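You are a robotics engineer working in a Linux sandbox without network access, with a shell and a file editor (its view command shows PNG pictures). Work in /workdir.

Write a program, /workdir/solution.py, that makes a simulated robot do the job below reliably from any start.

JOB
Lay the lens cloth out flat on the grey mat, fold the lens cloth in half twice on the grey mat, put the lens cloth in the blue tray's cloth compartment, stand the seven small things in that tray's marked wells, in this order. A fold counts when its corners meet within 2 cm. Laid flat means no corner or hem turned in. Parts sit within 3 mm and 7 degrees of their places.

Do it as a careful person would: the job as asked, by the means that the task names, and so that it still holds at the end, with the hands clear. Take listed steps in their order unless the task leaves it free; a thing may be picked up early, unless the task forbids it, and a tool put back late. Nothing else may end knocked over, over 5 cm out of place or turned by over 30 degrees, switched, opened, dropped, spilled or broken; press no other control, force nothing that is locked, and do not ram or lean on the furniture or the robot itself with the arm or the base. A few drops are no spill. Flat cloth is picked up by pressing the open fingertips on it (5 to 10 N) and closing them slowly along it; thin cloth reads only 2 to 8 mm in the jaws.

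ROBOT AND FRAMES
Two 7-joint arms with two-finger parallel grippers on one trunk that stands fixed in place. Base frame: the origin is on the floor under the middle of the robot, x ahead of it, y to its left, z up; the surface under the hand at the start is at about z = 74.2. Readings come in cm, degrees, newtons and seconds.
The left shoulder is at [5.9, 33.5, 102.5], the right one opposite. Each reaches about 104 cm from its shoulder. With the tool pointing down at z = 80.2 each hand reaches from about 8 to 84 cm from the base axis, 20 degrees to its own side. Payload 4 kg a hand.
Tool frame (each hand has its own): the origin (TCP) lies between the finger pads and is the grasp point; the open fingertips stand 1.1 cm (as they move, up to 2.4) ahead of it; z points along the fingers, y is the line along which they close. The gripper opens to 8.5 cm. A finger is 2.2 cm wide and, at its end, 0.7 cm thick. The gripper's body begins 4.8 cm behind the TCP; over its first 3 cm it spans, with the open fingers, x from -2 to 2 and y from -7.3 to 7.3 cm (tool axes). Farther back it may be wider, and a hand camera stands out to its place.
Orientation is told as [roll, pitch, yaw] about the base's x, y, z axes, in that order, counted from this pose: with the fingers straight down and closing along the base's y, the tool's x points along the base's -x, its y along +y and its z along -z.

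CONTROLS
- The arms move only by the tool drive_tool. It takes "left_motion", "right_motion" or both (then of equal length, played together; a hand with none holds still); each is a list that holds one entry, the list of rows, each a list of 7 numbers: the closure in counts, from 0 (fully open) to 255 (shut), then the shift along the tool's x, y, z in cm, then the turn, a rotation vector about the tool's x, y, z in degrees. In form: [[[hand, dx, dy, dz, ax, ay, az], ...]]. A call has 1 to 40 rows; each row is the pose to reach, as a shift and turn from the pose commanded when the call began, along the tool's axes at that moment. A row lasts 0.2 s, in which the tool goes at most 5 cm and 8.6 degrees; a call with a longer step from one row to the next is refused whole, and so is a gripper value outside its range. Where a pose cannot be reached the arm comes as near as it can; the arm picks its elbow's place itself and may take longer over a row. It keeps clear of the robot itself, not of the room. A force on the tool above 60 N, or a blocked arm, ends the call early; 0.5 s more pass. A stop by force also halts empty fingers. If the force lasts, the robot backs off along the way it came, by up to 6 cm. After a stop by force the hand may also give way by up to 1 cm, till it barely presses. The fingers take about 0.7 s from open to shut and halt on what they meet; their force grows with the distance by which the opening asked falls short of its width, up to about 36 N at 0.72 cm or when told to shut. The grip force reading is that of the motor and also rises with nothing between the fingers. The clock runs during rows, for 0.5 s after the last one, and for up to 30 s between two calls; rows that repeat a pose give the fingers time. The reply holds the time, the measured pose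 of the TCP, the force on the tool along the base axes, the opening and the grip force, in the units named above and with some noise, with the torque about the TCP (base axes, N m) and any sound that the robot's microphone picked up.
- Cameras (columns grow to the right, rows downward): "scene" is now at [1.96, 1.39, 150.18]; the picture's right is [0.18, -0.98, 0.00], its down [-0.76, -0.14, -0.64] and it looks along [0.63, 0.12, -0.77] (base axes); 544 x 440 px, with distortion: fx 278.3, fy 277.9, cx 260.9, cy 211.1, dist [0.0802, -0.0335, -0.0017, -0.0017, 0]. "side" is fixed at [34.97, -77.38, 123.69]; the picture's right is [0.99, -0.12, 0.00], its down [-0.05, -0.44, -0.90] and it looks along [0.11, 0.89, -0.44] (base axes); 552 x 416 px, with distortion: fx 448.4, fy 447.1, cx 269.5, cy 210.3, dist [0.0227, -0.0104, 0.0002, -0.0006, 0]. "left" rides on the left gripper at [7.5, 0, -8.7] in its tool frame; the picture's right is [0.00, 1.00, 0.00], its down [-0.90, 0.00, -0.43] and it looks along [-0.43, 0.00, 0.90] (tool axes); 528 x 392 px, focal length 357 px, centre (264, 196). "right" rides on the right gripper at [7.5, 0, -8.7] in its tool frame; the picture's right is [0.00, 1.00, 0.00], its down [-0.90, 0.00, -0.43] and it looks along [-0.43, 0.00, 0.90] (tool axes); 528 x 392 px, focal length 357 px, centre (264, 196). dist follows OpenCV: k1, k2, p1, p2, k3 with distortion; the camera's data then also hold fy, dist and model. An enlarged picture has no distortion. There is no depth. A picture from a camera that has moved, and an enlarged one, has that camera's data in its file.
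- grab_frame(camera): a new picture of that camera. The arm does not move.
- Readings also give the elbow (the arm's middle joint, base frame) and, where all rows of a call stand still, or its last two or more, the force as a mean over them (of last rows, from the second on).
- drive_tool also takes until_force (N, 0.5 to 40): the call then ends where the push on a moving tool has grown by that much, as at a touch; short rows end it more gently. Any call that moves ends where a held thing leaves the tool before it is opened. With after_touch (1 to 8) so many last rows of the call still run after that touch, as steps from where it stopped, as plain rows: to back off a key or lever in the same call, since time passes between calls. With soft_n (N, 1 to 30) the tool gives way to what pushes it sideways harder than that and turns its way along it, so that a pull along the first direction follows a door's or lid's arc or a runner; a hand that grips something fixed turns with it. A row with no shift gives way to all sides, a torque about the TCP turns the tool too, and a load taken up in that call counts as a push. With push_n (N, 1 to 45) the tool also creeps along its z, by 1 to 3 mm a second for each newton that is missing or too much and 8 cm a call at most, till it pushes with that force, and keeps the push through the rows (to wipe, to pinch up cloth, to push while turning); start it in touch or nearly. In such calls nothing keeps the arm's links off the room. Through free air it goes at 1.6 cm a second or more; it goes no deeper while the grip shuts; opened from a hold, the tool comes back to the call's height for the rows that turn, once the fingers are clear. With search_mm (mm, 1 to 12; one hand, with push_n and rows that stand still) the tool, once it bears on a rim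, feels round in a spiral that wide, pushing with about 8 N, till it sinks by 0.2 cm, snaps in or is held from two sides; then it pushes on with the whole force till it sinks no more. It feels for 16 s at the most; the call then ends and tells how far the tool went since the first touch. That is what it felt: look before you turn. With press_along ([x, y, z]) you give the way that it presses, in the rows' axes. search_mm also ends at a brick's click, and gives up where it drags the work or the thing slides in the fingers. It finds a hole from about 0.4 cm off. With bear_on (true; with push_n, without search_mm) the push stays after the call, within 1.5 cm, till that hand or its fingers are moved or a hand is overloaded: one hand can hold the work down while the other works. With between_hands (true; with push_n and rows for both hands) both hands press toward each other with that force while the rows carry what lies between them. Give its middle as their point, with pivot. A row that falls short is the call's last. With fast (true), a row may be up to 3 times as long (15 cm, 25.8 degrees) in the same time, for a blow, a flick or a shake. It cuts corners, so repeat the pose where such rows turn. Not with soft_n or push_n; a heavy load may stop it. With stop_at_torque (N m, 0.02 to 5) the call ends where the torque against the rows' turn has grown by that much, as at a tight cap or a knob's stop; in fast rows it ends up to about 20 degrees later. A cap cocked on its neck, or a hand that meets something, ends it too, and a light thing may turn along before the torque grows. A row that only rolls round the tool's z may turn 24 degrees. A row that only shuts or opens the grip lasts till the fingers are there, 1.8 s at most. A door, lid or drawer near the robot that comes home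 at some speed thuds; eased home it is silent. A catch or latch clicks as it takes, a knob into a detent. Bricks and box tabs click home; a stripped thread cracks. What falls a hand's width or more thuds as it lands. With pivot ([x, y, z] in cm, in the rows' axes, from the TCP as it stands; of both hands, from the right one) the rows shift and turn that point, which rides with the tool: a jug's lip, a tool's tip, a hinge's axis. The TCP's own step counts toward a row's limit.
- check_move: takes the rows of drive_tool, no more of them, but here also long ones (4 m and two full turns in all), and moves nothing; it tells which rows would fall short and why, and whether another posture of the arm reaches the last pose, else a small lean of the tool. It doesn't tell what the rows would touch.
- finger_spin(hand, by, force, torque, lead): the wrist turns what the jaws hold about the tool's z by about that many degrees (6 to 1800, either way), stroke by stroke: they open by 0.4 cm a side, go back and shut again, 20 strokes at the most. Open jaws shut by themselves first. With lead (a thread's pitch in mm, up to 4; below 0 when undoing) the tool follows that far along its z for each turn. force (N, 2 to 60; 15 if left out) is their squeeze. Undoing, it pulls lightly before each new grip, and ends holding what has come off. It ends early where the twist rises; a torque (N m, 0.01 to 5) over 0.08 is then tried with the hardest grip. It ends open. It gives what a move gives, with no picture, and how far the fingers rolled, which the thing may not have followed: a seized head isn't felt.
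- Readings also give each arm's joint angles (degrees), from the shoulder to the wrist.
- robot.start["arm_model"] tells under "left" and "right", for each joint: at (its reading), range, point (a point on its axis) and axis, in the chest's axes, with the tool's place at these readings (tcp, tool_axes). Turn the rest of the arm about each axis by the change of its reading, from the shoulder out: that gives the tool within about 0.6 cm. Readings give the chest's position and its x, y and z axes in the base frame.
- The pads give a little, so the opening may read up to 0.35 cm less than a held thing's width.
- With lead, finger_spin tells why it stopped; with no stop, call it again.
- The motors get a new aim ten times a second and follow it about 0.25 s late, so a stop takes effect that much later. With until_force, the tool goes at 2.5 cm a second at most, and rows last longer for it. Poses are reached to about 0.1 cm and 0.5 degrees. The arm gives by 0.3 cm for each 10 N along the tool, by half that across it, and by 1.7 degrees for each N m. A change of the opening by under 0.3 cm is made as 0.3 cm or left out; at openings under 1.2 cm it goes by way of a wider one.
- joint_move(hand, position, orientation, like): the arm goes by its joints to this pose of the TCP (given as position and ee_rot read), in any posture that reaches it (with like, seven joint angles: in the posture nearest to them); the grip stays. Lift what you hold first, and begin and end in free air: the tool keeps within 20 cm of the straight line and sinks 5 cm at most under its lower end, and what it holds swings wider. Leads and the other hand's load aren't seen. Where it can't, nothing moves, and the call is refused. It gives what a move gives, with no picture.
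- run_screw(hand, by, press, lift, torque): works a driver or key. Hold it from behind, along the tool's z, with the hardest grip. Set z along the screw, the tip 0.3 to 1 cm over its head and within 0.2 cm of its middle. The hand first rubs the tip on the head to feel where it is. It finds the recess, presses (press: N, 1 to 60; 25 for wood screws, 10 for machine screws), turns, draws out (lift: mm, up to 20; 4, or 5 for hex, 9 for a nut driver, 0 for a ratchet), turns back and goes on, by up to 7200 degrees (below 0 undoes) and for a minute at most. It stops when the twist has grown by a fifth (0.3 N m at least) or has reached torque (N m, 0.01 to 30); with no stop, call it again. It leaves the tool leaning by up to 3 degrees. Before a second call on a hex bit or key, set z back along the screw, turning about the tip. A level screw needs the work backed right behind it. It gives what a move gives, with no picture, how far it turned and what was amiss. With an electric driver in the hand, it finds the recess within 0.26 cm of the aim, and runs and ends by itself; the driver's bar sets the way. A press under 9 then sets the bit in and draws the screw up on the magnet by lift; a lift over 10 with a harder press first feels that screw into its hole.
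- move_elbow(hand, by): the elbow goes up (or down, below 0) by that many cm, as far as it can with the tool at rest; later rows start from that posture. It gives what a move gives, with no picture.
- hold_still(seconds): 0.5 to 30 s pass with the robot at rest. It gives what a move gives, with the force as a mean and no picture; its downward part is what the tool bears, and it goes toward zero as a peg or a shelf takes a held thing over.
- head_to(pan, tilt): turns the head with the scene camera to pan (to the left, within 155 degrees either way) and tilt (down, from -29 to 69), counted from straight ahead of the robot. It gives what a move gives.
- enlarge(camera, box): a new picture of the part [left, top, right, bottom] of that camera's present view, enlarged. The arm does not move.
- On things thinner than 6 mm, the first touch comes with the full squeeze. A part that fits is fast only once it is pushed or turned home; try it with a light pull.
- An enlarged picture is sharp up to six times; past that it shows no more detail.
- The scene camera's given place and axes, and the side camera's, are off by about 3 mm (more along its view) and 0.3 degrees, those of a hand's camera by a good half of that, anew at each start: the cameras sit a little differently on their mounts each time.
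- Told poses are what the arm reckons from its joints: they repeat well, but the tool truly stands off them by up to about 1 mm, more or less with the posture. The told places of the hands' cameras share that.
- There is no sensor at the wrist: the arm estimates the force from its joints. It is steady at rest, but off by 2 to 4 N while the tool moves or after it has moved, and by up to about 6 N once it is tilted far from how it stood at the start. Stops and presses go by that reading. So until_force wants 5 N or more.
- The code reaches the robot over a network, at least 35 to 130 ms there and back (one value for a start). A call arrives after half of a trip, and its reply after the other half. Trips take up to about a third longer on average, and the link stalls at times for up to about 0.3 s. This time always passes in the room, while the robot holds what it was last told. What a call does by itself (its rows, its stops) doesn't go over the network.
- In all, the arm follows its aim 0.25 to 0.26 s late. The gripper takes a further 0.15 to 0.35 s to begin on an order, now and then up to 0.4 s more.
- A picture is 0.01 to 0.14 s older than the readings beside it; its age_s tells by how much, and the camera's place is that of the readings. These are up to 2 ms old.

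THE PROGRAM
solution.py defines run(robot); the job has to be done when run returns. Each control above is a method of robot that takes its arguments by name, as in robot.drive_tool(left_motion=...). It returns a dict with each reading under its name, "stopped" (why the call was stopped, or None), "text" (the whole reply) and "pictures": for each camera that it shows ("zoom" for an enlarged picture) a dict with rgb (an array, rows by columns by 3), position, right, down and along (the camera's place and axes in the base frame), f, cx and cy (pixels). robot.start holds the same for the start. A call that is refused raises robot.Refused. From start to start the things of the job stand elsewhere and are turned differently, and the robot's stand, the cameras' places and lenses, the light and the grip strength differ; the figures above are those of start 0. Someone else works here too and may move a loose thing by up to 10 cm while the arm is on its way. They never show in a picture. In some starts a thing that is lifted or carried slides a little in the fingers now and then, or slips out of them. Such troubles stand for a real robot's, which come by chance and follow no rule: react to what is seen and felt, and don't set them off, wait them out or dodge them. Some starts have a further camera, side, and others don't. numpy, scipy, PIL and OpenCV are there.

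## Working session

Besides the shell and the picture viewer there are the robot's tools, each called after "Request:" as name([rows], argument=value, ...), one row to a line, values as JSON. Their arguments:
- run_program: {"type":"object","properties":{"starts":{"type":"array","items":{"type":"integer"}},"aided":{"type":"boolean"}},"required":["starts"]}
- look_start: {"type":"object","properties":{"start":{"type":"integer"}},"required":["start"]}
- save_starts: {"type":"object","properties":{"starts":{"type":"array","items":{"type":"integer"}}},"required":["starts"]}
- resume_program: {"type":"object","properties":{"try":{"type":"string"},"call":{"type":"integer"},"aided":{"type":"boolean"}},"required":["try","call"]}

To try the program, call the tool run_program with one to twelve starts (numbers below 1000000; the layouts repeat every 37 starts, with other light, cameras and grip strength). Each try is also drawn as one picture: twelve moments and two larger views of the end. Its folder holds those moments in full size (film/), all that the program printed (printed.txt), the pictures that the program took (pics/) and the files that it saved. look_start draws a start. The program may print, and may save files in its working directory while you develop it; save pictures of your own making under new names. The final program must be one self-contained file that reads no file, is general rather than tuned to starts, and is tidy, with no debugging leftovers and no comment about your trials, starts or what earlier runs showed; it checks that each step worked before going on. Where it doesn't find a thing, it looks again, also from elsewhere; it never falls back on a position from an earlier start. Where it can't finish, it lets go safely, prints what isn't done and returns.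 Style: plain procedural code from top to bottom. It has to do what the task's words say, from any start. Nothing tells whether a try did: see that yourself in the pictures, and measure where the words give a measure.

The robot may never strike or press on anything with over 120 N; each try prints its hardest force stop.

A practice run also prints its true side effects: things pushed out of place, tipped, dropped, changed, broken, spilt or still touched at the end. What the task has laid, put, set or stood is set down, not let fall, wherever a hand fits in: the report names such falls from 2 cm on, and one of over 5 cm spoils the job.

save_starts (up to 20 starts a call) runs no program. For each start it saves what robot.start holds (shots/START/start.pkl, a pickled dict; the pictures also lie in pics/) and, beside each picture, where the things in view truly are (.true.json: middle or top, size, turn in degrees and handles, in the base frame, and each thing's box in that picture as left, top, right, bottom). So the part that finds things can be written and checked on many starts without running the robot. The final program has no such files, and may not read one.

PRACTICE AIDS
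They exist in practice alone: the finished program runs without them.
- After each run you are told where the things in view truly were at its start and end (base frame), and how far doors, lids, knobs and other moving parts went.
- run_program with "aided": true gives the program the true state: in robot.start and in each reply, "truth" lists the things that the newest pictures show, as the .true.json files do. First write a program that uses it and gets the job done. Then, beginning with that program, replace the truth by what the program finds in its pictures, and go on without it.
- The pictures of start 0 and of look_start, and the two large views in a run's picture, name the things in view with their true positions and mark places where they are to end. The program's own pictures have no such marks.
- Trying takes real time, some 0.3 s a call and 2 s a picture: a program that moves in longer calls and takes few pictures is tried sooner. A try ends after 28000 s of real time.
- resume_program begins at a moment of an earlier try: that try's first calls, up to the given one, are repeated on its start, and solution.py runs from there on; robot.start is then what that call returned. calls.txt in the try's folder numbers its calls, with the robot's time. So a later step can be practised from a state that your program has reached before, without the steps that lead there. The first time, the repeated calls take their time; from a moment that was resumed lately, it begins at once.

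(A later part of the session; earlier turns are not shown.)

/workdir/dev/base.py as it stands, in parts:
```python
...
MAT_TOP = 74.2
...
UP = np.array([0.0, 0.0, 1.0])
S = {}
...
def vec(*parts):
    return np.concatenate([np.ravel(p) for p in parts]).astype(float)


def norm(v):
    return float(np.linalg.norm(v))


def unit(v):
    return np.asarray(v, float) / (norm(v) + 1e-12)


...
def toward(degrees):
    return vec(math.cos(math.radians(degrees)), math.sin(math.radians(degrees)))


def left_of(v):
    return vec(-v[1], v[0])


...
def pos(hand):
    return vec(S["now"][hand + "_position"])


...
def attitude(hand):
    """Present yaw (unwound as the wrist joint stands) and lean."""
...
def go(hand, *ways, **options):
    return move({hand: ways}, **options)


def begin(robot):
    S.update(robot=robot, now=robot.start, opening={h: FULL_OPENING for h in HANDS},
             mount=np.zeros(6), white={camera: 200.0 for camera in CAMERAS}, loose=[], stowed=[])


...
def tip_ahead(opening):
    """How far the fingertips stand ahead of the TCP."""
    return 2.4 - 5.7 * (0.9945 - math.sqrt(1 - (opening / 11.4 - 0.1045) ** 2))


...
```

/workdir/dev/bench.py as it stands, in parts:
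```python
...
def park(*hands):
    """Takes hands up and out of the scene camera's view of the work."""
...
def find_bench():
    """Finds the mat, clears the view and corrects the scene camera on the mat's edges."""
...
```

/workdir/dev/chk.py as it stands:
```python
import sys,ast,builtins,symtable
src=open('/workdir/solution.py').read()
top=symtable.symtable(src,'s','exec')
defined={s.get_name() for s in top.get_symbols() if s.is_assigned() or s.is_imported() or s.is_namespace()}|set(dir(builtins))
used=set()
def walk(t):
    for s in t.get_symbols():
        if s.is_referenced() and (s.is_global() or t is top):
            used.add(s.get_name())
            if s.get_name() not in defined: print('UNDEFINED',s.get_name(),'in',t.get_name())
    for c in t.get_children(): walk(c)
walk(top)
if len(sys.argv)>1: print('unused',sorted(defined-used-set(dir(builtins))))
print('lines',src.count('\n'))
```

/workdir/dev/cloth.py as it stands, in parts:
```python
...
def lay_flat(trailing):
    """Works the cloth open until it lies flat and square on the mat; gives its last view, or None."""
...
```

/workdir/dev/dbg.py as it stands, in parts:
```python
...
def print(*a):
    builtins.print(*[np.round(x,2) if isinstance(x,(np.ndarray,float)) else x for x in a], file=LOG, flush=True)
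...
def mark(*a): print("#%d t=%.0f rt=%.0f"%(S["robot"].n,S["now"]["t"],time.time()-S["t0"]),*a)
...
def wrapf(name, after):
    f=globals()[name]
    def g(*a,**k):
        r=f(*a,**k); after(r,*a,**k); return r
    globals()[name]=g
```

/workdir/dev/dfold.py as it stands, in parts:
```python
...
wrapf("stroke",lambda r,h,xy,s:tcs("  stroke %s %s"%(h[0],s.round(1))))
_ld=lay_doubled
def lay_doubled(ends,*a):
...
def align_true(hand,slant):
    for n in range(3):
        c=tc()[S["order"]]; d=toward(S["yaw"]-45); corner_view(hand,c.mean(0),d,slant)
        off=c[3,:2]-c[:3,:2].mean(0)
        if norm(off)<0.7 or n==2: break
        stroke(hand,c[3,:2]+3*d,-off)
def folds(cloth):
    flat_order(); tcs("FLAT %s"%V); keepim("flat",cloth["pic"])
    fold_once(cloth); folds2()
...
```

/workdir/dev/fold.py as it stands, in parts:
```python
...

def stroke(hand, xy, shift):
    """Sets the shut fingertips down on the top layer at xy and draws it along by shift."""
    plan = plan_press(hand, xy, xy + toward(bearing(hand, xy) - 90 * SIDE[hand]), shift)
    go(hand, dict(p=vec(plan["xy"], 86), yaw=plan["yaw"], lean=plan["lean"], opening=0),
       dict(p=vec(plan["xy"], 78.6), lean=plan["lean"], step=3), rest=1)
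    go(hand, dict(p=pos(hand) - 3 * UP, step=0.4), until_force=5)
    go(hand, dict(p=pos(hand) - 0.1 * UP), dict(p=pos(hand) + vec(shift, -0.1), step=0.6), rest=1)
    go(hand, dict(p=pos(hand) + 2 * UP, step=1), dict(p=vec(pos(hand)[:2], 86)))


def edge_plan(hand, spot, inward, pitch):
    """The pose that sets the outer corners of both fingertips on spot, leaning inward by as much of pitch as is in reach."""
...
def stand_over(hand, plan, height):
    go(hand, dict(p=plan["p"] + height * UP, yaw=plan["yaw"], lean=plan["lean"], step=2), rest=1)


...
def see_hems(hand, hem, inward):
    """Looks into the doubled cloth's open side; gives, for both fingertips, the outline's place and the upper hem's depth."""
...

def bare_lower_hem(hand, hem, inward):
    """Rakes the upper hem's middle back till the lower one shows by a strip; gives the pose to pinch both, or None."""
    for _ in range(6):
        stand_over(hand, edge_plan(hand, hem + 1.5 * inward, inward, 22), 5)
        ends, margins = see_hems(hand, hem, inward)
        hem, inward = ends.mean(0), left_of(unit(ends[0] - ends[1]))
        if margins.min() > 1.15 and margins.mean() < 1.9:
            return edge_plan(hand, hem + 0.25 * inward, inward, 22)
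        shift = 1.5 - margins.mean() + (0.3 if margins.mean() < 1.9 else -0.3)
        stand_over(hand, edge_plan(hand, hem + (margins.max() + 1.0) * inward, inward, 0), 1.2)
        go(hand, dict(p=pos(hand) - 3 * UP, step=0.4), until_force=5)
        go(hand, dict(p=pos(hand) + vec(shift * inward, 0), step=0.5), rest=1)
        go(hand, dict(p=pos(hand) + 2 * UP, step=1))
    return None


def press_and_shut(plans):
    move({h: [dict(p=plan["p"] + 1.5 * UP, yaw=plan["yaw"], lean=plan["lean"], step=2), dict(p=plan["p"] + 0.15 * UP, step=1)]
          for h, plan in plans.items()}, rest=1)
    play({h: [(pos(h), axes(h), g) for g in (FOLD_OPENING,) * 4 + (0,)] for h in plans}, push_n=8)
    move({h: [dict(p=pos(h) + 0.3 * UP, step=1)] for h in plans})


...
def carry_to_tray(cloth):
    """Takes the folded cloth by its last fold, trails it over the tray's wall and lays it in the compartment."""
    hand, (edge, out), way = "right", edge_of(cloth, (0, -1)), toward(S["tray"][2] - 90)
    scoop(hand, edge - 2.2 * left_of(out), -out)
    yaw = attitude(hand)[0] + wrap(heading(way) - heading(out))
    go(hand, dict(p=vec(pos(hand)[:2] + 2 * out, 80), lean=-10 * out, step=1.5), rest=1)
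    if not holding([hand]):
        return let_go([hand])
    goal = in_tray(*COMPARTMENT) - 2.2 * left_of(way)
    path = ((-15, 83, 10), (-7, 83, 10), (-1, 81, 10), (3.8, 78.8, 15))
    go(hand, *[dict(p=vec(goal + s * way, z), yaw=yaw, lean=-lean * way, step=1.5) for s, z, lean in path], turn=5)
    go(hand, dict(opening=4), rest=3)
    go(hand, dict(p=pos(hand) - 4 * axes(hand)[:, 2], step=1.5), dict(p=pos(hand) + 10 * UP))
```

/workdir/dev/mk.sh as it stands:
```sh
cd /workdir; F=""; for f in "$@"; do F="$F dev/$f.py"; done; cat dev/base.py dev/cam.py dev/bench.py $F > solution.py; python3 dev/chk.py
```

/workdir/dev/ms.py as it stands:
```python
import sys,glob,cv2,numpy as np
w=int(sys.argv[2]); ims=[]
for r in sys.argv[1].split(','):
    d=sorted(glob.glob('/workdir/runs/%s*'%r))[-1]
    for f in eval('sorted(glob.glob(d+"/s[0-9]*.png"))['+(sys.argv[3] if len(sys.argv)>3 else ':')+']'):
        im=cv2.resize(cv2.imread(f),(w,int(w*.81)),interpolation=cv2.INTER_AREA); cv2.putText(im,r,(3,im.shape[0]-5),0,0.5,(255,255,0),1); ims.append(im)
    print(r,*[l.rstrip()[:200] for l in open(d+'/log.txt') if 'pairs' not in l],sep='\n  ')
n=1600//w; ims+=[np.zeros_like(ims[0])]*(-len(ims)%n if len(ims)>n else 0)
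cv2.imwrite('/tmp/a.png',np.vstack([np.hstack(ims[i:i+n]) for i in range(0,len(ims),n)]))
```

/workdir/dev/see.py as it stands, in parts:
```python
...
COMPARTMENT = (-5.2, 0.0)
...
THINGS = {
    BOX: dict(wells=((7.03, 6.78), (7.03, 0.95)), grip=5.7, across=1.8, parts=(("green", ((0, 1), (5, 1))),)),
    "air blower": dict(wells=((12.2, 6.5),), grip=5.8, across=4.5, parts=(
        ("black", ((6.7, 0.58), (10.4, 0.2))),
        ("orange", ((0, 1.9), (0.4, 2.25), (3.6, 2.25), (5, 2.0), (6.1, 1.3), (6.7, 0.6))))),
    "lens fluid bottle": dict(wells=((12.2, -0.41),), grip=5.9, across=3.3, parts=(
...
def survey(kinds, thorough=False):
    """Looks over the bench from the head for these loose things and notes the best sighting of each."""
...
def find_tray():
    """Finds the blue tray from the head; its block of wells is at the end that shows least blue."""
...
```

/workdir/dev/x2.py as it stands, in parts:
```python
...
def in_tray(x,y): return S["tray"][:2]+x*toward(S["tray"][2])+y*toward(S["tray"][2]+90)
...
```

```bash
cd /workdir; python3 dev/ms.py 068 320
```

```text
068
  #7 t=267 rt=8 FOLD1 True [14.9 30.2] [-13.3 -13.4] [[0.0,0.0,0.0],[0.2,-0.9,0.0],[0.3,29.5,0.0],[-0.1,28.8,0.0]] P 0.92 0.81 XY 30.4 top 76.7
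  #21 t=284 rt=47   stroke r [-0.2  0.9] [-13.3 -13.4] [[0.0,0.0,0.0],[0.1,-0.5,0.0],[0.3,29.5,0.0],[-0.1,28.8,0.0]] P 0.51 0.81 XY 30.0 top 76.8
  #31 t=295 rt=78   stroke l [0.4 0.7] [-13.3 -13.4] [[0.0,0.0,0.0],[-0.1,-0.3,0.1],[0.4,29.5,0.0],[0.4,29.5,0.1]] P 0.32 0.0 XY 29.8 top 76.8
  #40 t=302 rt=90 SQUARED [15.  29.8] [-13.3 -13.4] [[0.0,0.0,0.0],[-0.1,-0.3,0.1],[0.4,29.5,0.0],[0.4,29.5,0.1]] P 0.32 0.0 XY 29.8 top 76.8
     hems [[-13.33, -2.22], [-13.42, 5.02]] [0.45 0.48] strength 33.88349
     hems [[-13.31, -2.22], [-13.42, 5.02]] [1.08 1.53] strength 55.95754
     hems [[-13.32, -2.22], [-13.44, 5.02]] [1.17 1.71] strength 52.36814
     shut right w 0.29 pitch 22 lean [22.  0.] err [ 0.  -0.1  0.6]
     shut left w 0.25 pitch 18 lean [-18.  -0.] err [-0.1 -0.3  0.5]
  #65 t=342 rt=202   shut [-13.3 -10.4] [[0.0,0.0,0.0],[0.2,-0.2,0.0],[-0.1,23.3,0.0],[3.0,24.8,0.0]] P 0.28 3.44 XY 25.16 top 77.6
  #68 t=346 rt=235   hung [-13.3   0.3] [[0.0,0.0,3.3],[1.1,-0.7,3.5],[0.3,0.3,3.3],[2.1,2.0,3.5]] P 1.3 2.48 XY 2.9 top 92.4
        w [0.25, 0.29] 13.0
  #76 t=366 rt=324 FOLD2 True [16.9 15. ] [-12.9   7.1] [[0.0,0.0,0.1],[0.6,-0.3,0.0],[0.1,0.2,0.1],[2.8,1.6,0.0]] P 0.67 3.04 XY 3.22 top 77.0
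  #86 t=378 rt=356   stroke l [-2.6 -1.6] [-13.9   6.3] [[0.0,0.0,0.0],[1.6,0.5,0.0],[-0.2,0.0,0.0],[1.1,0.6,0.1]] P 1.68 1.43 XY 1.87 top 77.4
  #96 t=390 rt=384   stroke l [-0.6 -0.4] [-13.9   6.4] [[0.0,0.0,0.0],[1.6,0.4,0.0],[-0.2,-0.1,0.0],[0.6,0.0,0.2]] P 1.65 0.81 XY 1.87 top 77.4
  #105 t=395 rt=395 ALIGNED [-13.9   6.4] [[0.0,0.0,0.0],[1.6,0.4,0.0],[-0.2,-0.1,0.0],[0.6,0.0,0.2]] P 1.65 0.81 XY 1.87 top 77.4
     scoop w 1.01
  #110 t=406 rt=431   scooped [-13.6   7.3] [[0.0,0.0,0.0],[1.3,-0.2,0.0],[-0.3,-0.1,0.0],[0.4,-1.0,0.3]] P 1.32 1.14 XY 1.6 top 77.8
  #118 t=420 rt=493 TRAY [15.4 15.5] [-15.5 -25.6] [[0.0,0.0,0.2],[0.7,0.3,0.2],[-0.2,-0.1,0.2],[1.7,-1.2,0.7]] P 0.76 2.2 XY 2.2 top 77.7
  #128 t=440 rt=517   stroke r [-1.5  1.3] [-15.5 -25.6] [[0.0,0.0,0.2],[0.7,0.3,0.2],[-0.2,-0.1,0.2],[1.7,-1.2,0.7]] P 0.76 2.2 XY 2.2 top 77.7
  #138 t=459 rt=541   stroke r [-1.5  1.3] [-15.5 -25.6] [[0.0,0.0,0.2],[0.7,0.3,0.2],[-0.2,-0.1,0.2],[1.7,-1.2,0.7]] P 0.76 2.2 XY 2.2 top 77.7
  #144 t=467 rt=551 END [-15.5 -25.6] [[0.0,0.0,0.2],[0.7,0.3,0.2],[-0.2,-0.1,0.2],[1.7,-1.2,0.7]] P 0.76 2.2 XY 2.2 top 77.7
```

View /tmp/a.png

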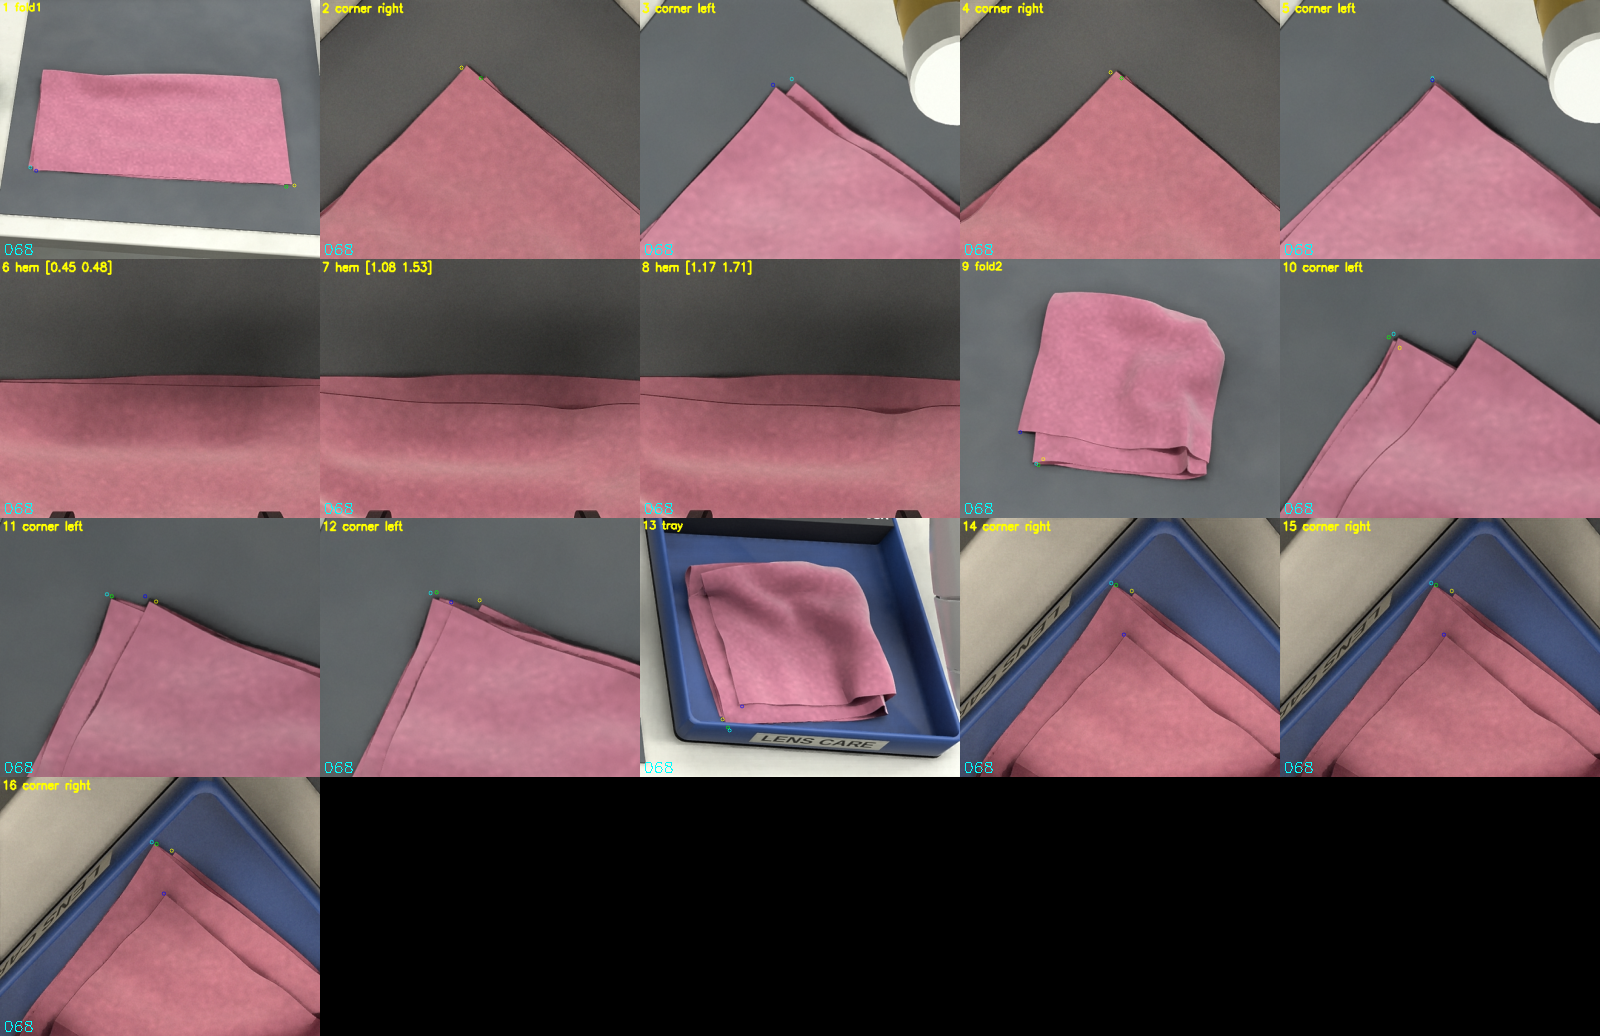

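```bash
cd /workdir/runs/068_start40; sed -n 243,256p calls.txt | cut -c1-260; tail -25 calls.txt | head -12 | cut -c1-200; ls film; tail -5 printed.txt | cut -c1-300
```

```text
243 420.4 s grab_frame
244 421.2 s drive_tool
245 427.6 s drive_tool
246 427.6 s grab_frame
247 427.7 s enlarge
248 434.6 s drive_tool
249 436.7 s drive_tool
250 438.5 s drive_tool
251 439.6 s drive_tool
252 439.7 s grab_frame
253 439.8 s grab_frame
254 440.5 s drive_tool
255 447.3 s drive_tool
256 447.4 s grab_frame
244 421.2 s drive_tool
245 427.6 s drive_tool
246 427.6 s grab_frame
247 427.7 s enlarge
248 434.6 s drive_tool
249 436.7 s drive_tool
250 438.5 s drive_tool
251 439.6 s drive_tool
252 439.7 s grab_frame
253 439.8 s grab_frame
254 440.5 s drive_tool
255 447.3 s drive_tool
00_265s.png
01_266s.png
02_282s.png
03_296s.png
04_303s.png
05_346s.png
06_366s.png
07_390s.png
08_395s.png
09_420s.png
10_459s.png
11_467s.png
```

```bash
cd /workdir/runs/068_start40; sed -n 139,145p calls.txt;  sed -n 203,221p calls.txt | tr '\n' ';'; python3 -c "
import cv2,numpy as np
a=[cv2.imread('film/%s.png'%k) for k in ('07_390s','10_459s')]
print(a[0].shape)
cv2.imwrite('/tmp/a.png',np.hstack(a))"
```

```text
139 275.5 s grab_frame
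140 275.6 s enlarge
141 278.7 s drive_tool
142 280.7 s drive_tool
143 282.1 s drive_tool
144 283.5 s drive_tool
145 283.5 s grab_frame
203 369.5 s drive_tool;204 369.5 s grab_frame;205 369.6 s enlarge;206 372.8 s drive_tool;207 374.7 s drive_tool;208 376.8 s drive_tool;209 378.2 s drive_tool;210 378.2 s grab_frame;211 378.3 s grab_frame;212 379.1 s drive_tool;213 381.8 s drive_tool;214 381.9 s grab_frame;215 382.0 s enlarge;216 385.1 s drive_tool;217 387.1 s drive_tool;218 388.4 s drive_tool;219 389.8 s drive_tool;220 389.8 s grab_frame;221 389.9 s grab_frame;(400, 640, 3)
```

View /tmp/a.png

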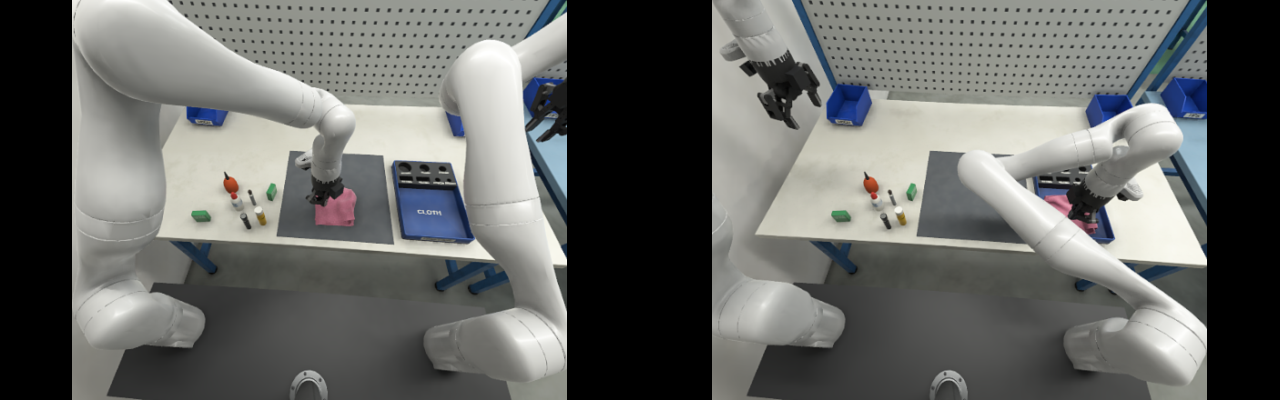

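```bash
cd /workdir; python3 - <<'E'
s=open('dev/fold.py').read()
a=s.index('def bare_lower_hem'); b=s.index('def press_and_shut')
s=s[:a]+'''def bare_lower_hem(hand, hem, inward):
    """Rakes the upper hem's middle back till the lower one shows by a strip; gives the pose to pinch both, or None."""
    for _ in range(6):
        stand_over(hand, edge_plan(hand, hem + 1.5 * inward, inward, 22), 5)
        ends, margins = see_hems(hand, hem, inward)
        hem, inward = ends.mean(0), left_of(unit(ends[0] - ends[1]))
        pitch = max(edge_plan(hand, hem, inward, 22)["pitch"], 10)
        bare = 0.32 / math.tan(math.radians(pitch))
        if margins.min() > bare + 0.15 and margins.mean() < bare + 1.0:
            upper = ends + margins[:, None] * inward
            return edge_plan(hand, upper.mean(0) - bare * inward, left_of(unit(upper[0] - upper[1])), pitch)
        shift = bare + 0.65 - margins.min() if margins.min() <= bare + 0.15 else bare + 0.3 - margins.mean()
        stand_over(hand, edge_plan(hand, hem + (margins.max() + 1.0) * inward, inward, 0), 1.2)
        touch_down(hand, MAT_TOP + 0.6)
        go(hand, dict(p=pos(hand) + vec(shift * inward, 0), step=0.5), rest=1)
        go(hand, dict(p=pos(hand) + 2 * UP, step=1))
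    return None


'''+s[b:]
s=s.replace('''def stroke(hand, xy, shift):''','''def touch_down(hand, z):
    """Lowers the fingertips till they press on something that is no higher than z."""
    for _ in range(3):
        go(hand, dict(p=pos(hand) - 3 * UP, step=0.4), until_force=5)
        if pos(hand)[2] - tip_ahead(S["opening"][hand]) < z + 0.1 * norm(attitude(hand)[1]):
            break
    go(hand, dict(p=pos(hand) - 0.08 * UP))


def stroke(hand, xy, shift):''')
s=s.replace('''    go(hand, dict(p=pos(hand) - 3 * UP, step=0.4), until_force=5)
    go(hand, dict(p=pos(hand) - 0.1 * UP), dict(p=pos(hand) + vec(shift, -0.1), step=0.6), rest=1)
''','''    touch_down(hand, MAT_TOP + 1.1)
    go(hand, dict(p=pos(hand) + vec(shift, 0), step=0.6), rest=1)
''')
s=s.replace("goal = in_tray(*COMPARTMENT) - 2.2 * left_of(way)","goal = in_tray(*COMPARTMENT) - 1.4 * left_of(way)")
open('dev/fold.py','w').write(s)
s=open('dev/dfold.py').read()
s=s.replace('_ld=lay_doubled','''wrapf("touch_down",lambda r,h,z:print("      touch",h[0],"tip z",pos(h)[2]-tip_ahead(S["opening"][h]),"F",S["now"][h+"_ft_force"],attitude(h)[1].round()))
_ld=lay_doubled''')
s=s.replace("if norm(off)<0.7 or n==2: break","if max(norm((a-b)[:2]) for a in c for b in c)<(1.7 if hand=='left' else 1.3) or norm(off)<0.6 or n==2: break")
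open('dev/dfold.py','w').write(s)
E
cat > dev/b1.py <<'E'
CAP=1500
def run(robot):
    begin(robot); find_bench(); mark("bench",S["mat"],S["yaw"],S["hands"])
    try:
        find_tray(); survey([k for k,t in THINGS.items() for w in t["wells"]])
        cloth=lay_flat(-toward(S["yaw"]))
        globals()["CAP"]=1e9
        if cloth: folds(cloth)
    except Late: mark("late")
    park()
E
sh dev/mk.sh see things cloth fold dbg dcloth dfold b1
```

```text
lines 1668
```

Request:
run_program(starts=[370,371,372,373,374,376,377,378,379,380,382,383], aided=true)

```text
start 370: the program ran to its end; ended at 442 s after 183 calls; force stops 0; side effects: none; picture: runs/069_start370/film.png
truly, at the start (base frame, cm): lens cloth middle [63.8, 38.0, 76.0], its own corners [[57.3, 46.6, 74.1], [63.3, 41.2, 74.1], [70.9, 26.1, 74.2], [58.8, 32.6, 74.1]], 21% lying open; grey mat top [51.5, 9.5, 74.2], turned -90.0 degrees; blue tray's cloth compartment top [44.8, -22.5, 74.4], turned -90.0 degrees; air blower middle [45.8, 51.6, 79.2], turned 19.0 degrees; lens fluid bottle middle [48.0, 37.0, 78.6], turned 124.0 degrees; swab tube middle [37.9, 32.6, 78.5], turned -2.0 degrees; pen torch middle [35.8, 38.6, 78.1], turned -118.0 degrees; lens brush middle [45.4, 31.4, 78.4], turned -97.0 degrees; cover glass box middle [40.7, 44.9, 76.5], turned 140.0 degrees; cover glass box middle [37.7, 51.7, 76.5], turned 155.0 degrees; lens care tray middle [50.0, -22.5, 75.7], turned -90.0 degrees
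truly, at the end (base frame, cm): lens cloth middle [38.9, 10.6, 75.0], its own corners [[36.8, 21.0, 74.3], [32.2, 1.1, 74.1], [37.8, 13.5, 74.3], [53.0, 21.7, 74.7]], 34% lying open; grey mat top [51.5, 9.5, 74.2], turned -90.0 degrees; blue tray's cloth compartment top [44.8, -22.5, 74.4], turned -90.0 degrees; air blower middle [45.8, 51.6, 79.2], turned 19.0 degrees; lens fluid bottle middle [48.0, 37.0, 78.6], turned 124.0 degrees; swab tube middle [37.9, 32.6, 78.5], turned -2.0 degrees; pen torch middle [35.8, 38.6, 78.1], turned -118.0 degrees; lens brush middle [45.4, 31.4, 78.4], turned -97.0 degrees; cover glass box middle [40.7, 44.9, 76.5], turned 140.0 degrees; cover glass box middle [37.7, 51.7, 76.5], turned 155.0 degrees; lens care tray middle [50.0, -22.5, 75.7], turned -90.0 degrees

start 371: the program ran to its end; ended at 704 s after 357 calls; force stops 0; side effects: none; picture: runs/069_start371/film.png
truly, at the start (base frame, cm): lens cloth middle [61.7, 30.7, 75.9], its own corners [[56.8, 39.4, 74.1], [63.6, 32.3, 74.1], [69.9, 18.5, 74.1], [58.0, 32.7, 77.2]], 22% lying open; grey mat top [51.5, -0.5, 74.2], turned -90.0 degrees; blue tray's cloth compartment top [44.8, -32.5, 74.4], turned -90.0 degrees; air blower middle [44.8, 44.6, 79.2], turned 153.0 degrees; lens fluid bottle middle [55.9, 47.2, 78.6], turned -7.0 degrees; swab tube middle [37.8, 26.2, 78.5], turned 90.0 degrees; pen torch middle [33.8, 24.5, 78.1], turned -73.0 degrees; lens brush middle [44.9, 22.9, 78.4], turned -77.0 degrees; cover glass box middle [34.0, 55.2, 76.5], turned -167.0 degrees; cover glass box middle [47.7, 28.1, 76.5], turned 91.0 degrees; lens care tray middle [50.0, -32.5, 75.7], turned -90.0 degrees
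truly, at the end (base frame, cm): lens cloth middle [45.0, -32.5, 74.9], its own corners [[38.4, -25.3, 74.5], [38.3, -25.8, 74.7], [37.1, -25.8, 74.9], [38.7, -25.5, 75.2]], 25% lying open; grey mat top [51.5, -0.5, 74.2], turned -90.0 degrees; blue tray's cloth compartment top [44.8, -32.5, 74.4], turned -90.0 degrees; air blower middle [44.8, 44.6, 79.2], turned 153.0 degrees; lens fluid bottle middle [55.9, 47.2, 78.6], turned -7.0 degrees; swab tube middle [37.8, 26.2, 78.5], turned 90.0 degrees; pen torch middle [33.8, 24.5, 78.1], turned -73.0 degrees; lens brush middle [44.9, 22.9, 78.4], turned -77.0 degrees; cover glass box middle [34.0, 55.2, 76.5], turned -167.0 degrees; cover glass box middle [47.7, 28.1, 76.5], turned 91.0 degrees; lens care tray middle [50.0, -32.5, 75.7], turned -90.0 degrees

start 372: the program ran to its end; ended at 365 s after 213 calls; force stops 0; side effects: none; picture: runs/069_start372/film.png
truly, at the start (base frame, cm): lens cloth middle [59.5, 36.3, 76.1], its own corners [[58.2, 44.8, 74.1], [62.6, 37.1, 74.1], [66.2, 25.4, 74.1], [58.7, 39.1, 79.3]], 20% lying open; grey mat top [51.5, 4.5, 74.2], turned -90.0 degrees; blue tray's cloth compartment top [44.8, -27.5, 74.4], turned -90.0 degrees; air blower middle [39.8, 57.4, 79.2], turned 147.0 degrees; lens fluid bottle middle [46.9, 29.8, 78.6], turned -62.0 degrees; swab tube middle [44.4, 39.3, 78.5], turned -86.0 degrees; pen torch middle [33.9, 31.7, 78.1], turned -85.0 degrees; lens brush middle [41.9, 32.4, 78.4], turned -48.0 degrees; cover glass box middle [48.8, 46.9, 76.5], turned -33.0 degrees; cover glass box middle [36.2, 27.2, 76.5], turned 161.0 degrees; lens care tray middle [50.0, -27.5, 75.7], turned -90.0 degrees
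truly, at the end (base frame, cm): lens cloth middle [44.1, -28.4, 75.1], its own corners [[37.6, -22.3, 74.5], [37.9, -22.2, 74.5], [35.0, -23.4, 76.1], [37.1, -22.9, 75.1]], 25% lying open; grey mat top [51.5, 4.5, 74.2], turned -90.0 degrees; blue tray's cloth compartment top [44.8, -27.5, 74.4], turned -90.0 degrees; air blower middle [39.8, 57.4, 79.2], turned 147.0 degrees; lens fluid bottle middle [46.9, 29.8, 78.6], turned -62.0 degrees; swab tube middle [44.4, 39.3, 78.5], turned -86.0 degrees; pen torch middle [33.9, 31.7, 78.1], turned -85.0 degrees; lens brush middle [41.9, 32.4, 78.4], turned -48.0 degrees; cover glass box middle [48.8, 46.9, 76.5], turned -33.0 degrees; cover glass box middle [36.2, 27.2, 76.5], turned 161.0 degrees; lens care tray middle [50.0, -27.5, 75.7], turned -90.0 degrees

start 373: the program ran to its end; ended at 542 s after 267 calls; force stops 0; side effects: none; picture: runs/069_start373/film.png
truly, at the start (base frame, cm): lens cloth middle [67.0, 28.2, 75.9], its own corners [[61.4, 36.9, 74.1], [68.5, 30.5, 74.1], [72.9, 15.4, 74.1], [63.7, 25.0, 76.2]], 20% lying open; grey mat top [51.5, -5.5, 74.2], turned -90.0 degrees; blue tray's cloth compartment top [44.8, -37.5, 74.4], turned -90.0 degrees; air blower middle [49.9, 32.1, 79.2], turned -85.0 degrees; lens fluid bottle middle [42.6, 27.9, 78.6], turned -23.0 degrees; swab tube middle [37.2, 18.6, 78.5], turned -102.0 degrees; pen torch middle [35.2, 23.0, 78.1], turned -118.0 degrees; lens brush middle [44.2, 23.0, 78.4], turned -74.0 degrees; cover glass box middle [48.1, 17.1, 76.5], turned -14.0 degrees; cover glass box middle [37.0, 38.6, 76.5], turned 97.0 degrees; lens care tray middle [50.0, -37.5, 75.7], turned -90.0 degrees
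truly, at the end (base frame, cm): lens cloth middle [44.3, -38.1, 75.2], its own corners [[37.3, -31.2, 74.5], [38.0, -30.6, 74.5], [38.8, -32.0, 75.5], [38.0, -31.2, 76.1]], 24% lying open; grey mat top [51.5, -5.5, 74.2], turned -90.0 degrees; blue tray's cloth compartment top [44.8, -37.5, 74.4], turned -90.0 degrees; air blower middle [49.9, 32.1, 79.2], turned -85.0 degrees; lens fluid bottle middle [42.6, 27.9, 78.6], turned -23.0 degrees; swab tube middle [37.2, 18.6, 78.5], turned -102.0 degrees; pen torch middle [35.2, 23.0, 78.1], turned -118.0 degrees; lens brush middle [44.2, 23.0, 78.4], turned -74.0 degrees; cover glass box middle [48.1, 17.1, 76.5], turned -14.0 degrees; cover glass box middle [37.0, 38.6, 76.5], turned 97.0 degrees; lens care tray middle [50.0, -37.5, 75.7], turned -90.0 degrees

start 374: the program ran to its end; ended at 584 s after 289 calls; force stops 0; side effects: none; picture: runs/069_start374/film.png
truly, at the start (base frame, cm): lens cloth middle [58.7, 30.2, 76.1], its own corners [[59.6, 39.4, 74.1], [61.4, 31.6, 74.4], [57.6, 16.1, 74.1], [54.1, 29.5, 74.1]], 19% lying open; grey mat top [46.5, -5.5, 74.2], turned -90.0 degrees; blue tray's cloth compartment top [39.8, -37.5, 74.4], turned -90.0 degrees; air blower middle [42.2, 33.8, 79.2], turned -4.0 degrees; lens fluid bottle middle [33.9, 42.0, 78.6], turned -33.0 degrees; swab tube middle [44.9, 18.6, 78.5], turned -117.0 degrees; pen torch middle [28.0, 18.2, 78.1], turned -78.0 degrees; lens brush middle [32.3, 17.8, 78.4], turned -106.0 degrees; cover glass box middle [33.9, 35.5, 76.5], turned -69.0 degrees; cover glass box middle [34.9, 25.2, 76.5], turned 63.0 degrees; lens care tray middle [45.0, -37.5, 75.7], turned -90.0 degrees
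truly, at the end (base frame, cm): lens cloth middle [39.3, -37.3, 74.9], its own corners [[31.0, -32.8, 74.5], [31.8, -30.0, 74.5], [33.3, -29.9, 75.1], [32.5, -31.4, 74.9]], 26% lying open; grey mat top [46.5, -5.5, 74.2], turned -90.0 degrees; blue tray's cloth compartment top [39.8, -37.5, 74.4], turned -90.0 degrees; air blower middle [42.2, 33.8, 79.2], turned -4.0 degrees; lens fluid bottle middle [33.9, 42.0, 78.6], turned -33.0 degrees; swab tube middle [44.9, 18.6, 78.5], turned -117.0 degrees; pen torch middle [28.0, 18.2, 78.1], turned -78.0 degrees; lens brush middle [32.3, 17.8, 78.4], turned -106.0 degrees; cover glass box middle [33.9, 35.5, 76.5], turned -69.0 degrees; cover glass box middle [34.9, 25.2, 76.5], turned 63.0 degrees; lens care tray middle [45.0, -37.5, 75.7], turned -90.0 degrees

start 376: the program ran to its end; ended at 550 s after 301 calls; force stops 0; side effects: none; picture: runs/069_start376/film.png
truly, at the start (base frame, cm): lens cloth middle [71.9, 15.4, 75.6], its own corners [[66.6, 22.5, 74.1], [73.5, 17.1, 74.1], [80.7, 5.2, 74.1], [70.5, 16.3, 76.9]], 20% lying open; grey mat top [61.5, -15.5, 74.2], turned -90.0 degrees; blue tray's cloth compartment top [54.8, -47.5, 74.4], turned -90.0 degrees; air blower middle [48.5, 37.4, 79.2], turned -154.0 degrees; lens fluid bottle middle [53.5, 20.0, 78.6], turned 158.0 degrees; swab tube middle [53.8, 11.9, 78.5], turned 113.0 degrees; pen torch middle [44.6, 8.8, 78.1], turned -119.0 degrees; lens brush middle [58.0, 10.6, 78.4], turned -112.0 degrees; cover glass box middle [46.9, 17.4, 76.5], turned 51.0 degrees; cover glass box middle [59.4, 29.1, 76.5], turned -157.0 degrees
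truly, at the end (base frame, cm): lens cloth middle [54.1, -47.4, 75.2], its own corners [[49.7, -38.7, 76.2], [48.3, -41.2, 74.8], [45.4, -40.6, 75.3], [48.6, -40.7, 74.5]], 25% lying open; grey mat top [61.5, -15.5, 74.2], turned -90.0 degrees; blue tray's cloth compartment top [54.8, -47.5, 74.4], turned -90.0 degrees; air blower middle [48.5, 37.4, 79.2], turned -154.0 degrees; lens fluid bottle middle [53.5, 20.0, 78.6], turned 158.0 degrees; swab tube middle [53.8, 11.9, 78.5], turned 113.0 degrees; pen torch middle [44.6, 8.8, 78.1], turned -119.0 degrees; lens brush middle [58.0, 10.6, 78.4], turned -112.0 degrees; cover glass box middle [46.9, 17.4, 76.5], turned 51.0 degrees; cover glass box middle [59.4, 29.1, 76.5], turned -157.0 degrees; lens care tray middle [60.0, -47.5, 75.7], turned -90.0 degrees

start 377: the program ran to its end; ended at 560 s after 249 calls; force stops 0; side effects: none; picture: runs/069_start377/film.png
truly, at the start (base frame, cm): lens cloth middle [65.7, 24.0, 76.2], its own corners [[64.5, 32.8, 74.1], [69.0, 26.8, 74.1], [72.4, 12.1, 74.1], [63.7, 27.8, 78.8]], 21% lying open; grey mat top [56.5, -10.5, 74.2], turned -90.0 degrees; blue tray's cloth compartment top [49.8, -42.5, 74.4], turned -90.0 degrees; air blower middle [53.8, 32.8, 79.2], turned -156.0 degrees; lens fluid bottle middle [54.1, 41.6, 78.6], turned -14.0 degrees; swab tube middle [48.7, 17.9, 78.5], turned 109.0 degrees; pen torch middle [40.8, 12.5, 78.1], turned -115.0 degrees; lens brush middle [45.1, 11.8, 78.4], turned -71.0 degrees; cover glass box middle [54.5, 18.3, 76.5], turned 27.0 degrees; cover glass box middle [40.6, 21.4, 76.5], turned 101.0 degrees
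truly, at the end (base frame, cm): lens cloth middle [57.0, -11.3, 74.4], its own corners [[41.6, -25.6, 74.3], [43.0, 4.3, 74.3], [69.7, 3.0, 74.4], [67.1, -22.3, 75.2]], 95% lying open; grey mat top [56.5, -10.5, 74.2], turned -90.0 degrees; blue tray's cloth compartment top [49.8, -42.5, 74.4], turned -90.0 degrees; air blower middle [53.8, 32.8, 79.2], turned -156.0 degrees; lens fluid bottle middle [54.1, 41.6, 78.6], turned -14.0 degrees; swab tube middle [48.7, 17.9, 78.5], turned 109.0 degrees; pen torch middle [40.8, 12.5, 78.1], turned -115.0 degrees; lens brush middle [45.1, 11.8, 78.4], turned -71.0 degrees; cover glass box middle [54.5, 18.3, 76.5], turned 27.0 degrees; cover glass box middle [40.6, 21.4, 76.5], turned 101.0 degrees; lens care tray middle [55.0, -42.5, 75.7], turned -90.0 degrees

start 378: the program ran to its end; ended at 577 s after 260 calls; force stops 0; side effects: none; picture: runs/069_start378/film.png
truly, at the start (base frame, cm): lens cloth middle [63.8, 38.0, 75.7], its own corners [[58.8, 47.6, 74.1], [65.6, 41.7, 74.1], [70.0, 25.2, 74.4], [72.3, 36.7, 74.1]], 23% lying open; grey mat top [51.5, 9.5, 74.2], turned -90.0 degrees; blue tray's cloth compartment top [44.8, -22.5, 74.4], turned -90.0 degrees; air blower middle [45.0, 41.5, 79.2], turned -116.0 degrees; lens fluid bottle middle [37.8, 50.3, 78.6], turned 168.0 degrees; swab tube middle [37.3, 64.9, 78.5], turned -61.0 degrees; pen torch middle [38.1, 39.6, 78.1], turned -69.0 degrees; lens brush middle [40.0, 31.8, 78.4], turned -74.0 degrees; cover glass box middle [46.4, 33.5, 76.5], turned 26.0 degrees; cover glass box middle [32.2, 45.1, 76.5], turned 56.0 degrees; lens care tray middle [50.0, -22.5, 75.7], turned -90.0 degrees
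truly, at the end (base frame, cm): lens cloth middle [44.9, 10.4, 74.5], its own corners [[34.6, -4.2, 74.3], [59.9, -3.6, 74.3], [58.1, 26.1, 74.7], [33.0, 21.1, 75.0]], 87% lying open; grey mat top [51.5, 9.5, 74.2], turned -90.0 degrees; blue tray's cloth compartment top [44.8, -22.5, 74.4], turned -90.0 degrees; air blower middle [45.0, 41.5, 79.2], turned -116.0 degrees; lens fluid bottle middle [37.8, 50.3, 78.6], turned 168.0 degrees; swab tube middle [37.3, 64.9, 78.5], turned -61.0 degrees; pen torch middle [38.1, 39.6, 78.1], turned -69.0 degrees; lens brush middle [40.0, 31.8, 78.4], turned -74.0 degrees; cover glass box middle [46.4, 33.5, 76.5], turned 26.0 degrees; cover glass box middle [32.2, 45.1, 76.5], turned 56.0 degrees; lens care tray middle [50.0, -22.5, 75.7], turned -90.0 degrees

start 379: the program ran to its end; ended at 466 s after 195 calls; force stops 0; side effects: none; picture: runs/069_start379/film.png
truly, at the start (base frame, cm): lens cloth middle [68.7, 18.6, 75.6], its own corners [[68.4, 25.8, 74.1], [70.8, 19.6, 74.1], [71.9, 5.1, 74.1], [64.8, 16.4, 74.8]], 20% lying open; grey mat top [61.5, -15.5, 74.2], turned -90.0 degrees; blue tray's cloth compartment top [54.8, -47.5, 74.4], turned -90.0 degrees; air blower middle [66.2, 33.9, 79.2], turned -101.0 degrees; lens fluid bottle middle [51.5, 14.0, 78.6], turned -3.0 degrees; swab tube middle [57.7, 8.5, 78.5], turned 165.0 degrees; pen torch middle [44.6, 13.5, 78.1], turned -115.0 degrees; lens brush middle [51.8, 7.1, 78.4], turned -67.0 degrees; cover glass box middle [52.9, 31.0, 76.5], turned -164.0 degrees; cover glass box middle [49.9, 22.9, 76.5], turned 85.0 degrees
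truly, at the end (base frame, cm): lens cloth middle [69.7, -12.6, 74.7], its own corners [[57.3, 2.6, 74.4], [74.8, -1.9, 74.2], [83.5, -24.8, 76.3], [59.1, -23.6, 74.3]], 78% lying open; grey mat top [61.5, -15.5, 74.2], turned -90.0 degrees; blue tray's cloth compartment top [54.8, -47.5, 74.4], turned -90.0 degrees; air blower middle [66.2, 33.9, 79.2], turned -101.0 degrees; lens fluid bottle middle [51.5, 14.0, 78.6], turned -3.0 degrees; swab tube middle [57.7, 8.5, 78.5], turned 165.0 degrees; pen torch middle [44.6, 13.5, 78.1], turned -115.0 degrees; lens brush middle [51.8, 7.1, 78.4], turned -67.0 degrees; cover glass box middle [52.9, 31.0, 76.5], turned -164.0 degrees; cover glass box middle [49.9, 22.9, 76.5], turned 85.0 degrees; lens care tray middle [60.0, -47.5, 75.7], turned -90.0 degrees

start 380: the program ran to its end; ended at 568 s after 291 calls; force stops 0; side effects: none; picture: runs/069_start380/film.png
truly, at the start (base frame, cm): lens cloth middle [68.9, 27.2, 76.0], its own corners [[66.9, 34.8, 74.1], [71.5, 27.8, 74.1], [76.1, 16.6, 74.1], [65.8, 24.8, 76.1]], 18% lying open; grey mat top [56.5, -5.5, 74.2], turned -90.0 degrees; blue tray's cloth compartment top [49.8, -37.5, 74.4], turned -90.0 degrees; air blower middle [39.9, 34.9, 79.2], turned 151.0 degrees; lens fluid bottle middle [47.6, 40.2, 78.6], turned 99.0 degrees; swab tube middle [53.3, 39.2, 78.5], turned -136.0 degrees; pen torch middle [40.6, 19.0, 78.1], turned -119.0 degrees; lens brush middle [54.9, 20.6, 78.4], turned -54.0 degrees; cover glass box middle [40.2, 24.5, 76.5], turned 96.0 degrees; cover glass box middle [48.4, 31.2, 76.5], turned 109.0 degrees; lens care tray middle [55.0, -37.5, 75.7], turned -90.0 degrees
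truly, at the end (base frame, cm): lens cloth middle [49.0, -37.8, 75.1], its own corners [[41.4, -32.0, 74.5], [41.1, -31.9, 74.8], [41.0, -31.9, 74.9], [42.0, -33.0, 75.0]], 24% lying open; grey mat top [56.5, -5.5, 74.2], turned -90.0 degrees; blue tray's cloth compartment top [49.8, -37.5, 74.4], turned -90.0 degrees; air blower middle [39.9, 34.9, 79.2], turned 151.0 degrees; lens fluid bottle middle [47.6, 40.2, 78.6], turned 99.0 degrees; swab tube middle [53.3, 39.2, 78.5], turned -136.0 degrees; pen torch middle [40.6, 19.0, 78.1], turned -119.0 degrees; lens brush middle [54.9, 20.6, 78.4], turned -54.0 degrees; cover glass box middle [40.2, 24.5, 76.5], turned 96.0 degrees; cover glass box middle [48.4, 31.2, 76.5], turned 109.0 degrees; lens care tray middle [55.0, -37.5, 75.7], turned -90.0 degrees

start 382: the program ran to its end; ended at 589 s after 295 calls; force stops 0; side effects: none; picture: runs/069_start382/film.png
truly, at the start (base frame, cm): lens cloth middle [59.3, 25.7, 75.7], its own corners [[57.9, 33.6, 74.1], [63.1, 25.5, 75.6], [65.4, 13.1, 74.3], [52.7, 23.6, 74.1]], 24% lying open; grey mat top [51.5, -5.5, 74.2], turned -90.0 degrees; blue tray's cloth compartment top [44.8, -37.5, 74.4], turned -90.0 degrees; air blower middle [55.3, 43.8, 79.2], turned 93.0 degrees; lens fluid bottle middle [36.0, 33.9, 78.6], turned 97.0 degrees; swab tube middle [48.9, 22.1, 78.5], turned -1.0 degrees; pen torch middle [42.8, 24.3, 78.1], turned -104.0 degrees; lens brush middle [42.5, 17.3, 78.4], turned -89.0 degrees; cover glass box middle [42.4, 38.8, 76.5], turned -125.0 degrees; cover glass box middle [35.6, 22.8, 76.5], turned 38.0 degrees; lens care tray middle [50.0, -37.5, 75.7], turned -90.0 degrees
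truly, at the end (base frame, cm): lens cloth middle [44.5, -37.4, 74.8], its own corners [[37.3, -30.8, 74.5], [37.6, -30.8, 74.6], [37.1, -31.0, 74.6], [38.0, -30.7, 75.7]], 24% lying open; grey mat top [51.5, -5.5, 74.2], turned -90.0 degrees; blue tray's cloth compartment top [44.8, -37.5, 74.4], turned -90.0 degrees; air blower middle [55.3, 43.8, 79.2], turned 93.0 degrees; lens fluid bottle middle [36.0, 33.9, 78.6], turned 97.0 degrees; swab tube middle [48.9, 22.1, 78.5], turned -1.0 degrees; pen torch middle [42.8, 24.3, 78.1], turned -104.0 degrees; lens brush middle [42.5, 17.3, 78.4], turned -89.0 degrees; cover glass box middle [42.4, 38.8, 76.5], turned -125.0 degrees; cover glass box middle [35.6, 22.8, 76.5], turned 38.0 degrees; lens care tray middle [50.0, -37.5, 75.7], turned -90.0 degrees

start 383: the program ran to its end; ended at 726 s after 348 calls; force stops 0; side effects: none; picture: runs/069_start383/film.png
truly, at the start (base frame, cm): lens cloth middle [54.5, 2.5, 75.7], its own corners [[54.9, 10.6, 74.1], [57.7, 1.9, 75.3], [55.9, -11.0, 74.3], [59.7, -3.8, 74.1]], 21% lying open; grey mat top [51.5, -25.5, 74.2], turned -90.0 degrees; blue tray's cloth compartment top [44.8, -57.5, 74.4], turned -90.0 degrees; air blower middle [49.5, 12.9, 79.2], turned 113.0 degrees; lens fluid bottle middle [34.7, 18.4, 78.6], turned 114.0 degrees; swab tube middle [41.1, 7.6, 78.5], turned 12.0 degrees; pen torch middle [41.5, 3.3, 78.1], turned -108.0 degrees; lens brush middle [49.7, -2.0, 78.4], turned -58.0 degrees; cover glass box middle [33.9, -2.2, 76.5], turned -66.0 degrees; cover glass box middle [41.9, 22.0, 76.5], turned 45.0 degrees; lens care tray middle [50.0, -57.5, 75.7], turned -90.0 degrees
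truly, at the end (base frame, cm): lens cloth middle [44.9, -56.5, 75.1], its own corners [[38.0, -49.5, 75.0], [38.9, -49.9, 74.8], [38.5, -49.0, 75.3], [38.5, -50.3, 75.0]], 23% lying open; grey mat top [51.5, -25.5, 74.2], turned -90.0 degrees; blue tray's cloth compartment top [44.8, -57.5, 74.4], turned -90.0 degrees; air blower middle [49.5, 12.9, 79.2], turned 113.0 degrees; lens fluid bottle middle [34.7, 18.4, 78.6], turned 114.0 degrees; swab tube middle [41.1, 7.6, 78.5], turned 12.0 degrees; pen torch middle [41.5, 3.3, 78.1], turned -108.0 degrees; lens brush middle [49.7, -2.0, 78.4], turned -58.0 degrees; cover glass box middle [33.9, -2.2, 76.5], turned -66.0 degrees; cover glass box middle [41.9, 22.0, 76.5], turned 45.0 degrees; lens care tray middle [50.0, -57.5, 75.7], turned -90.0 degrees
```

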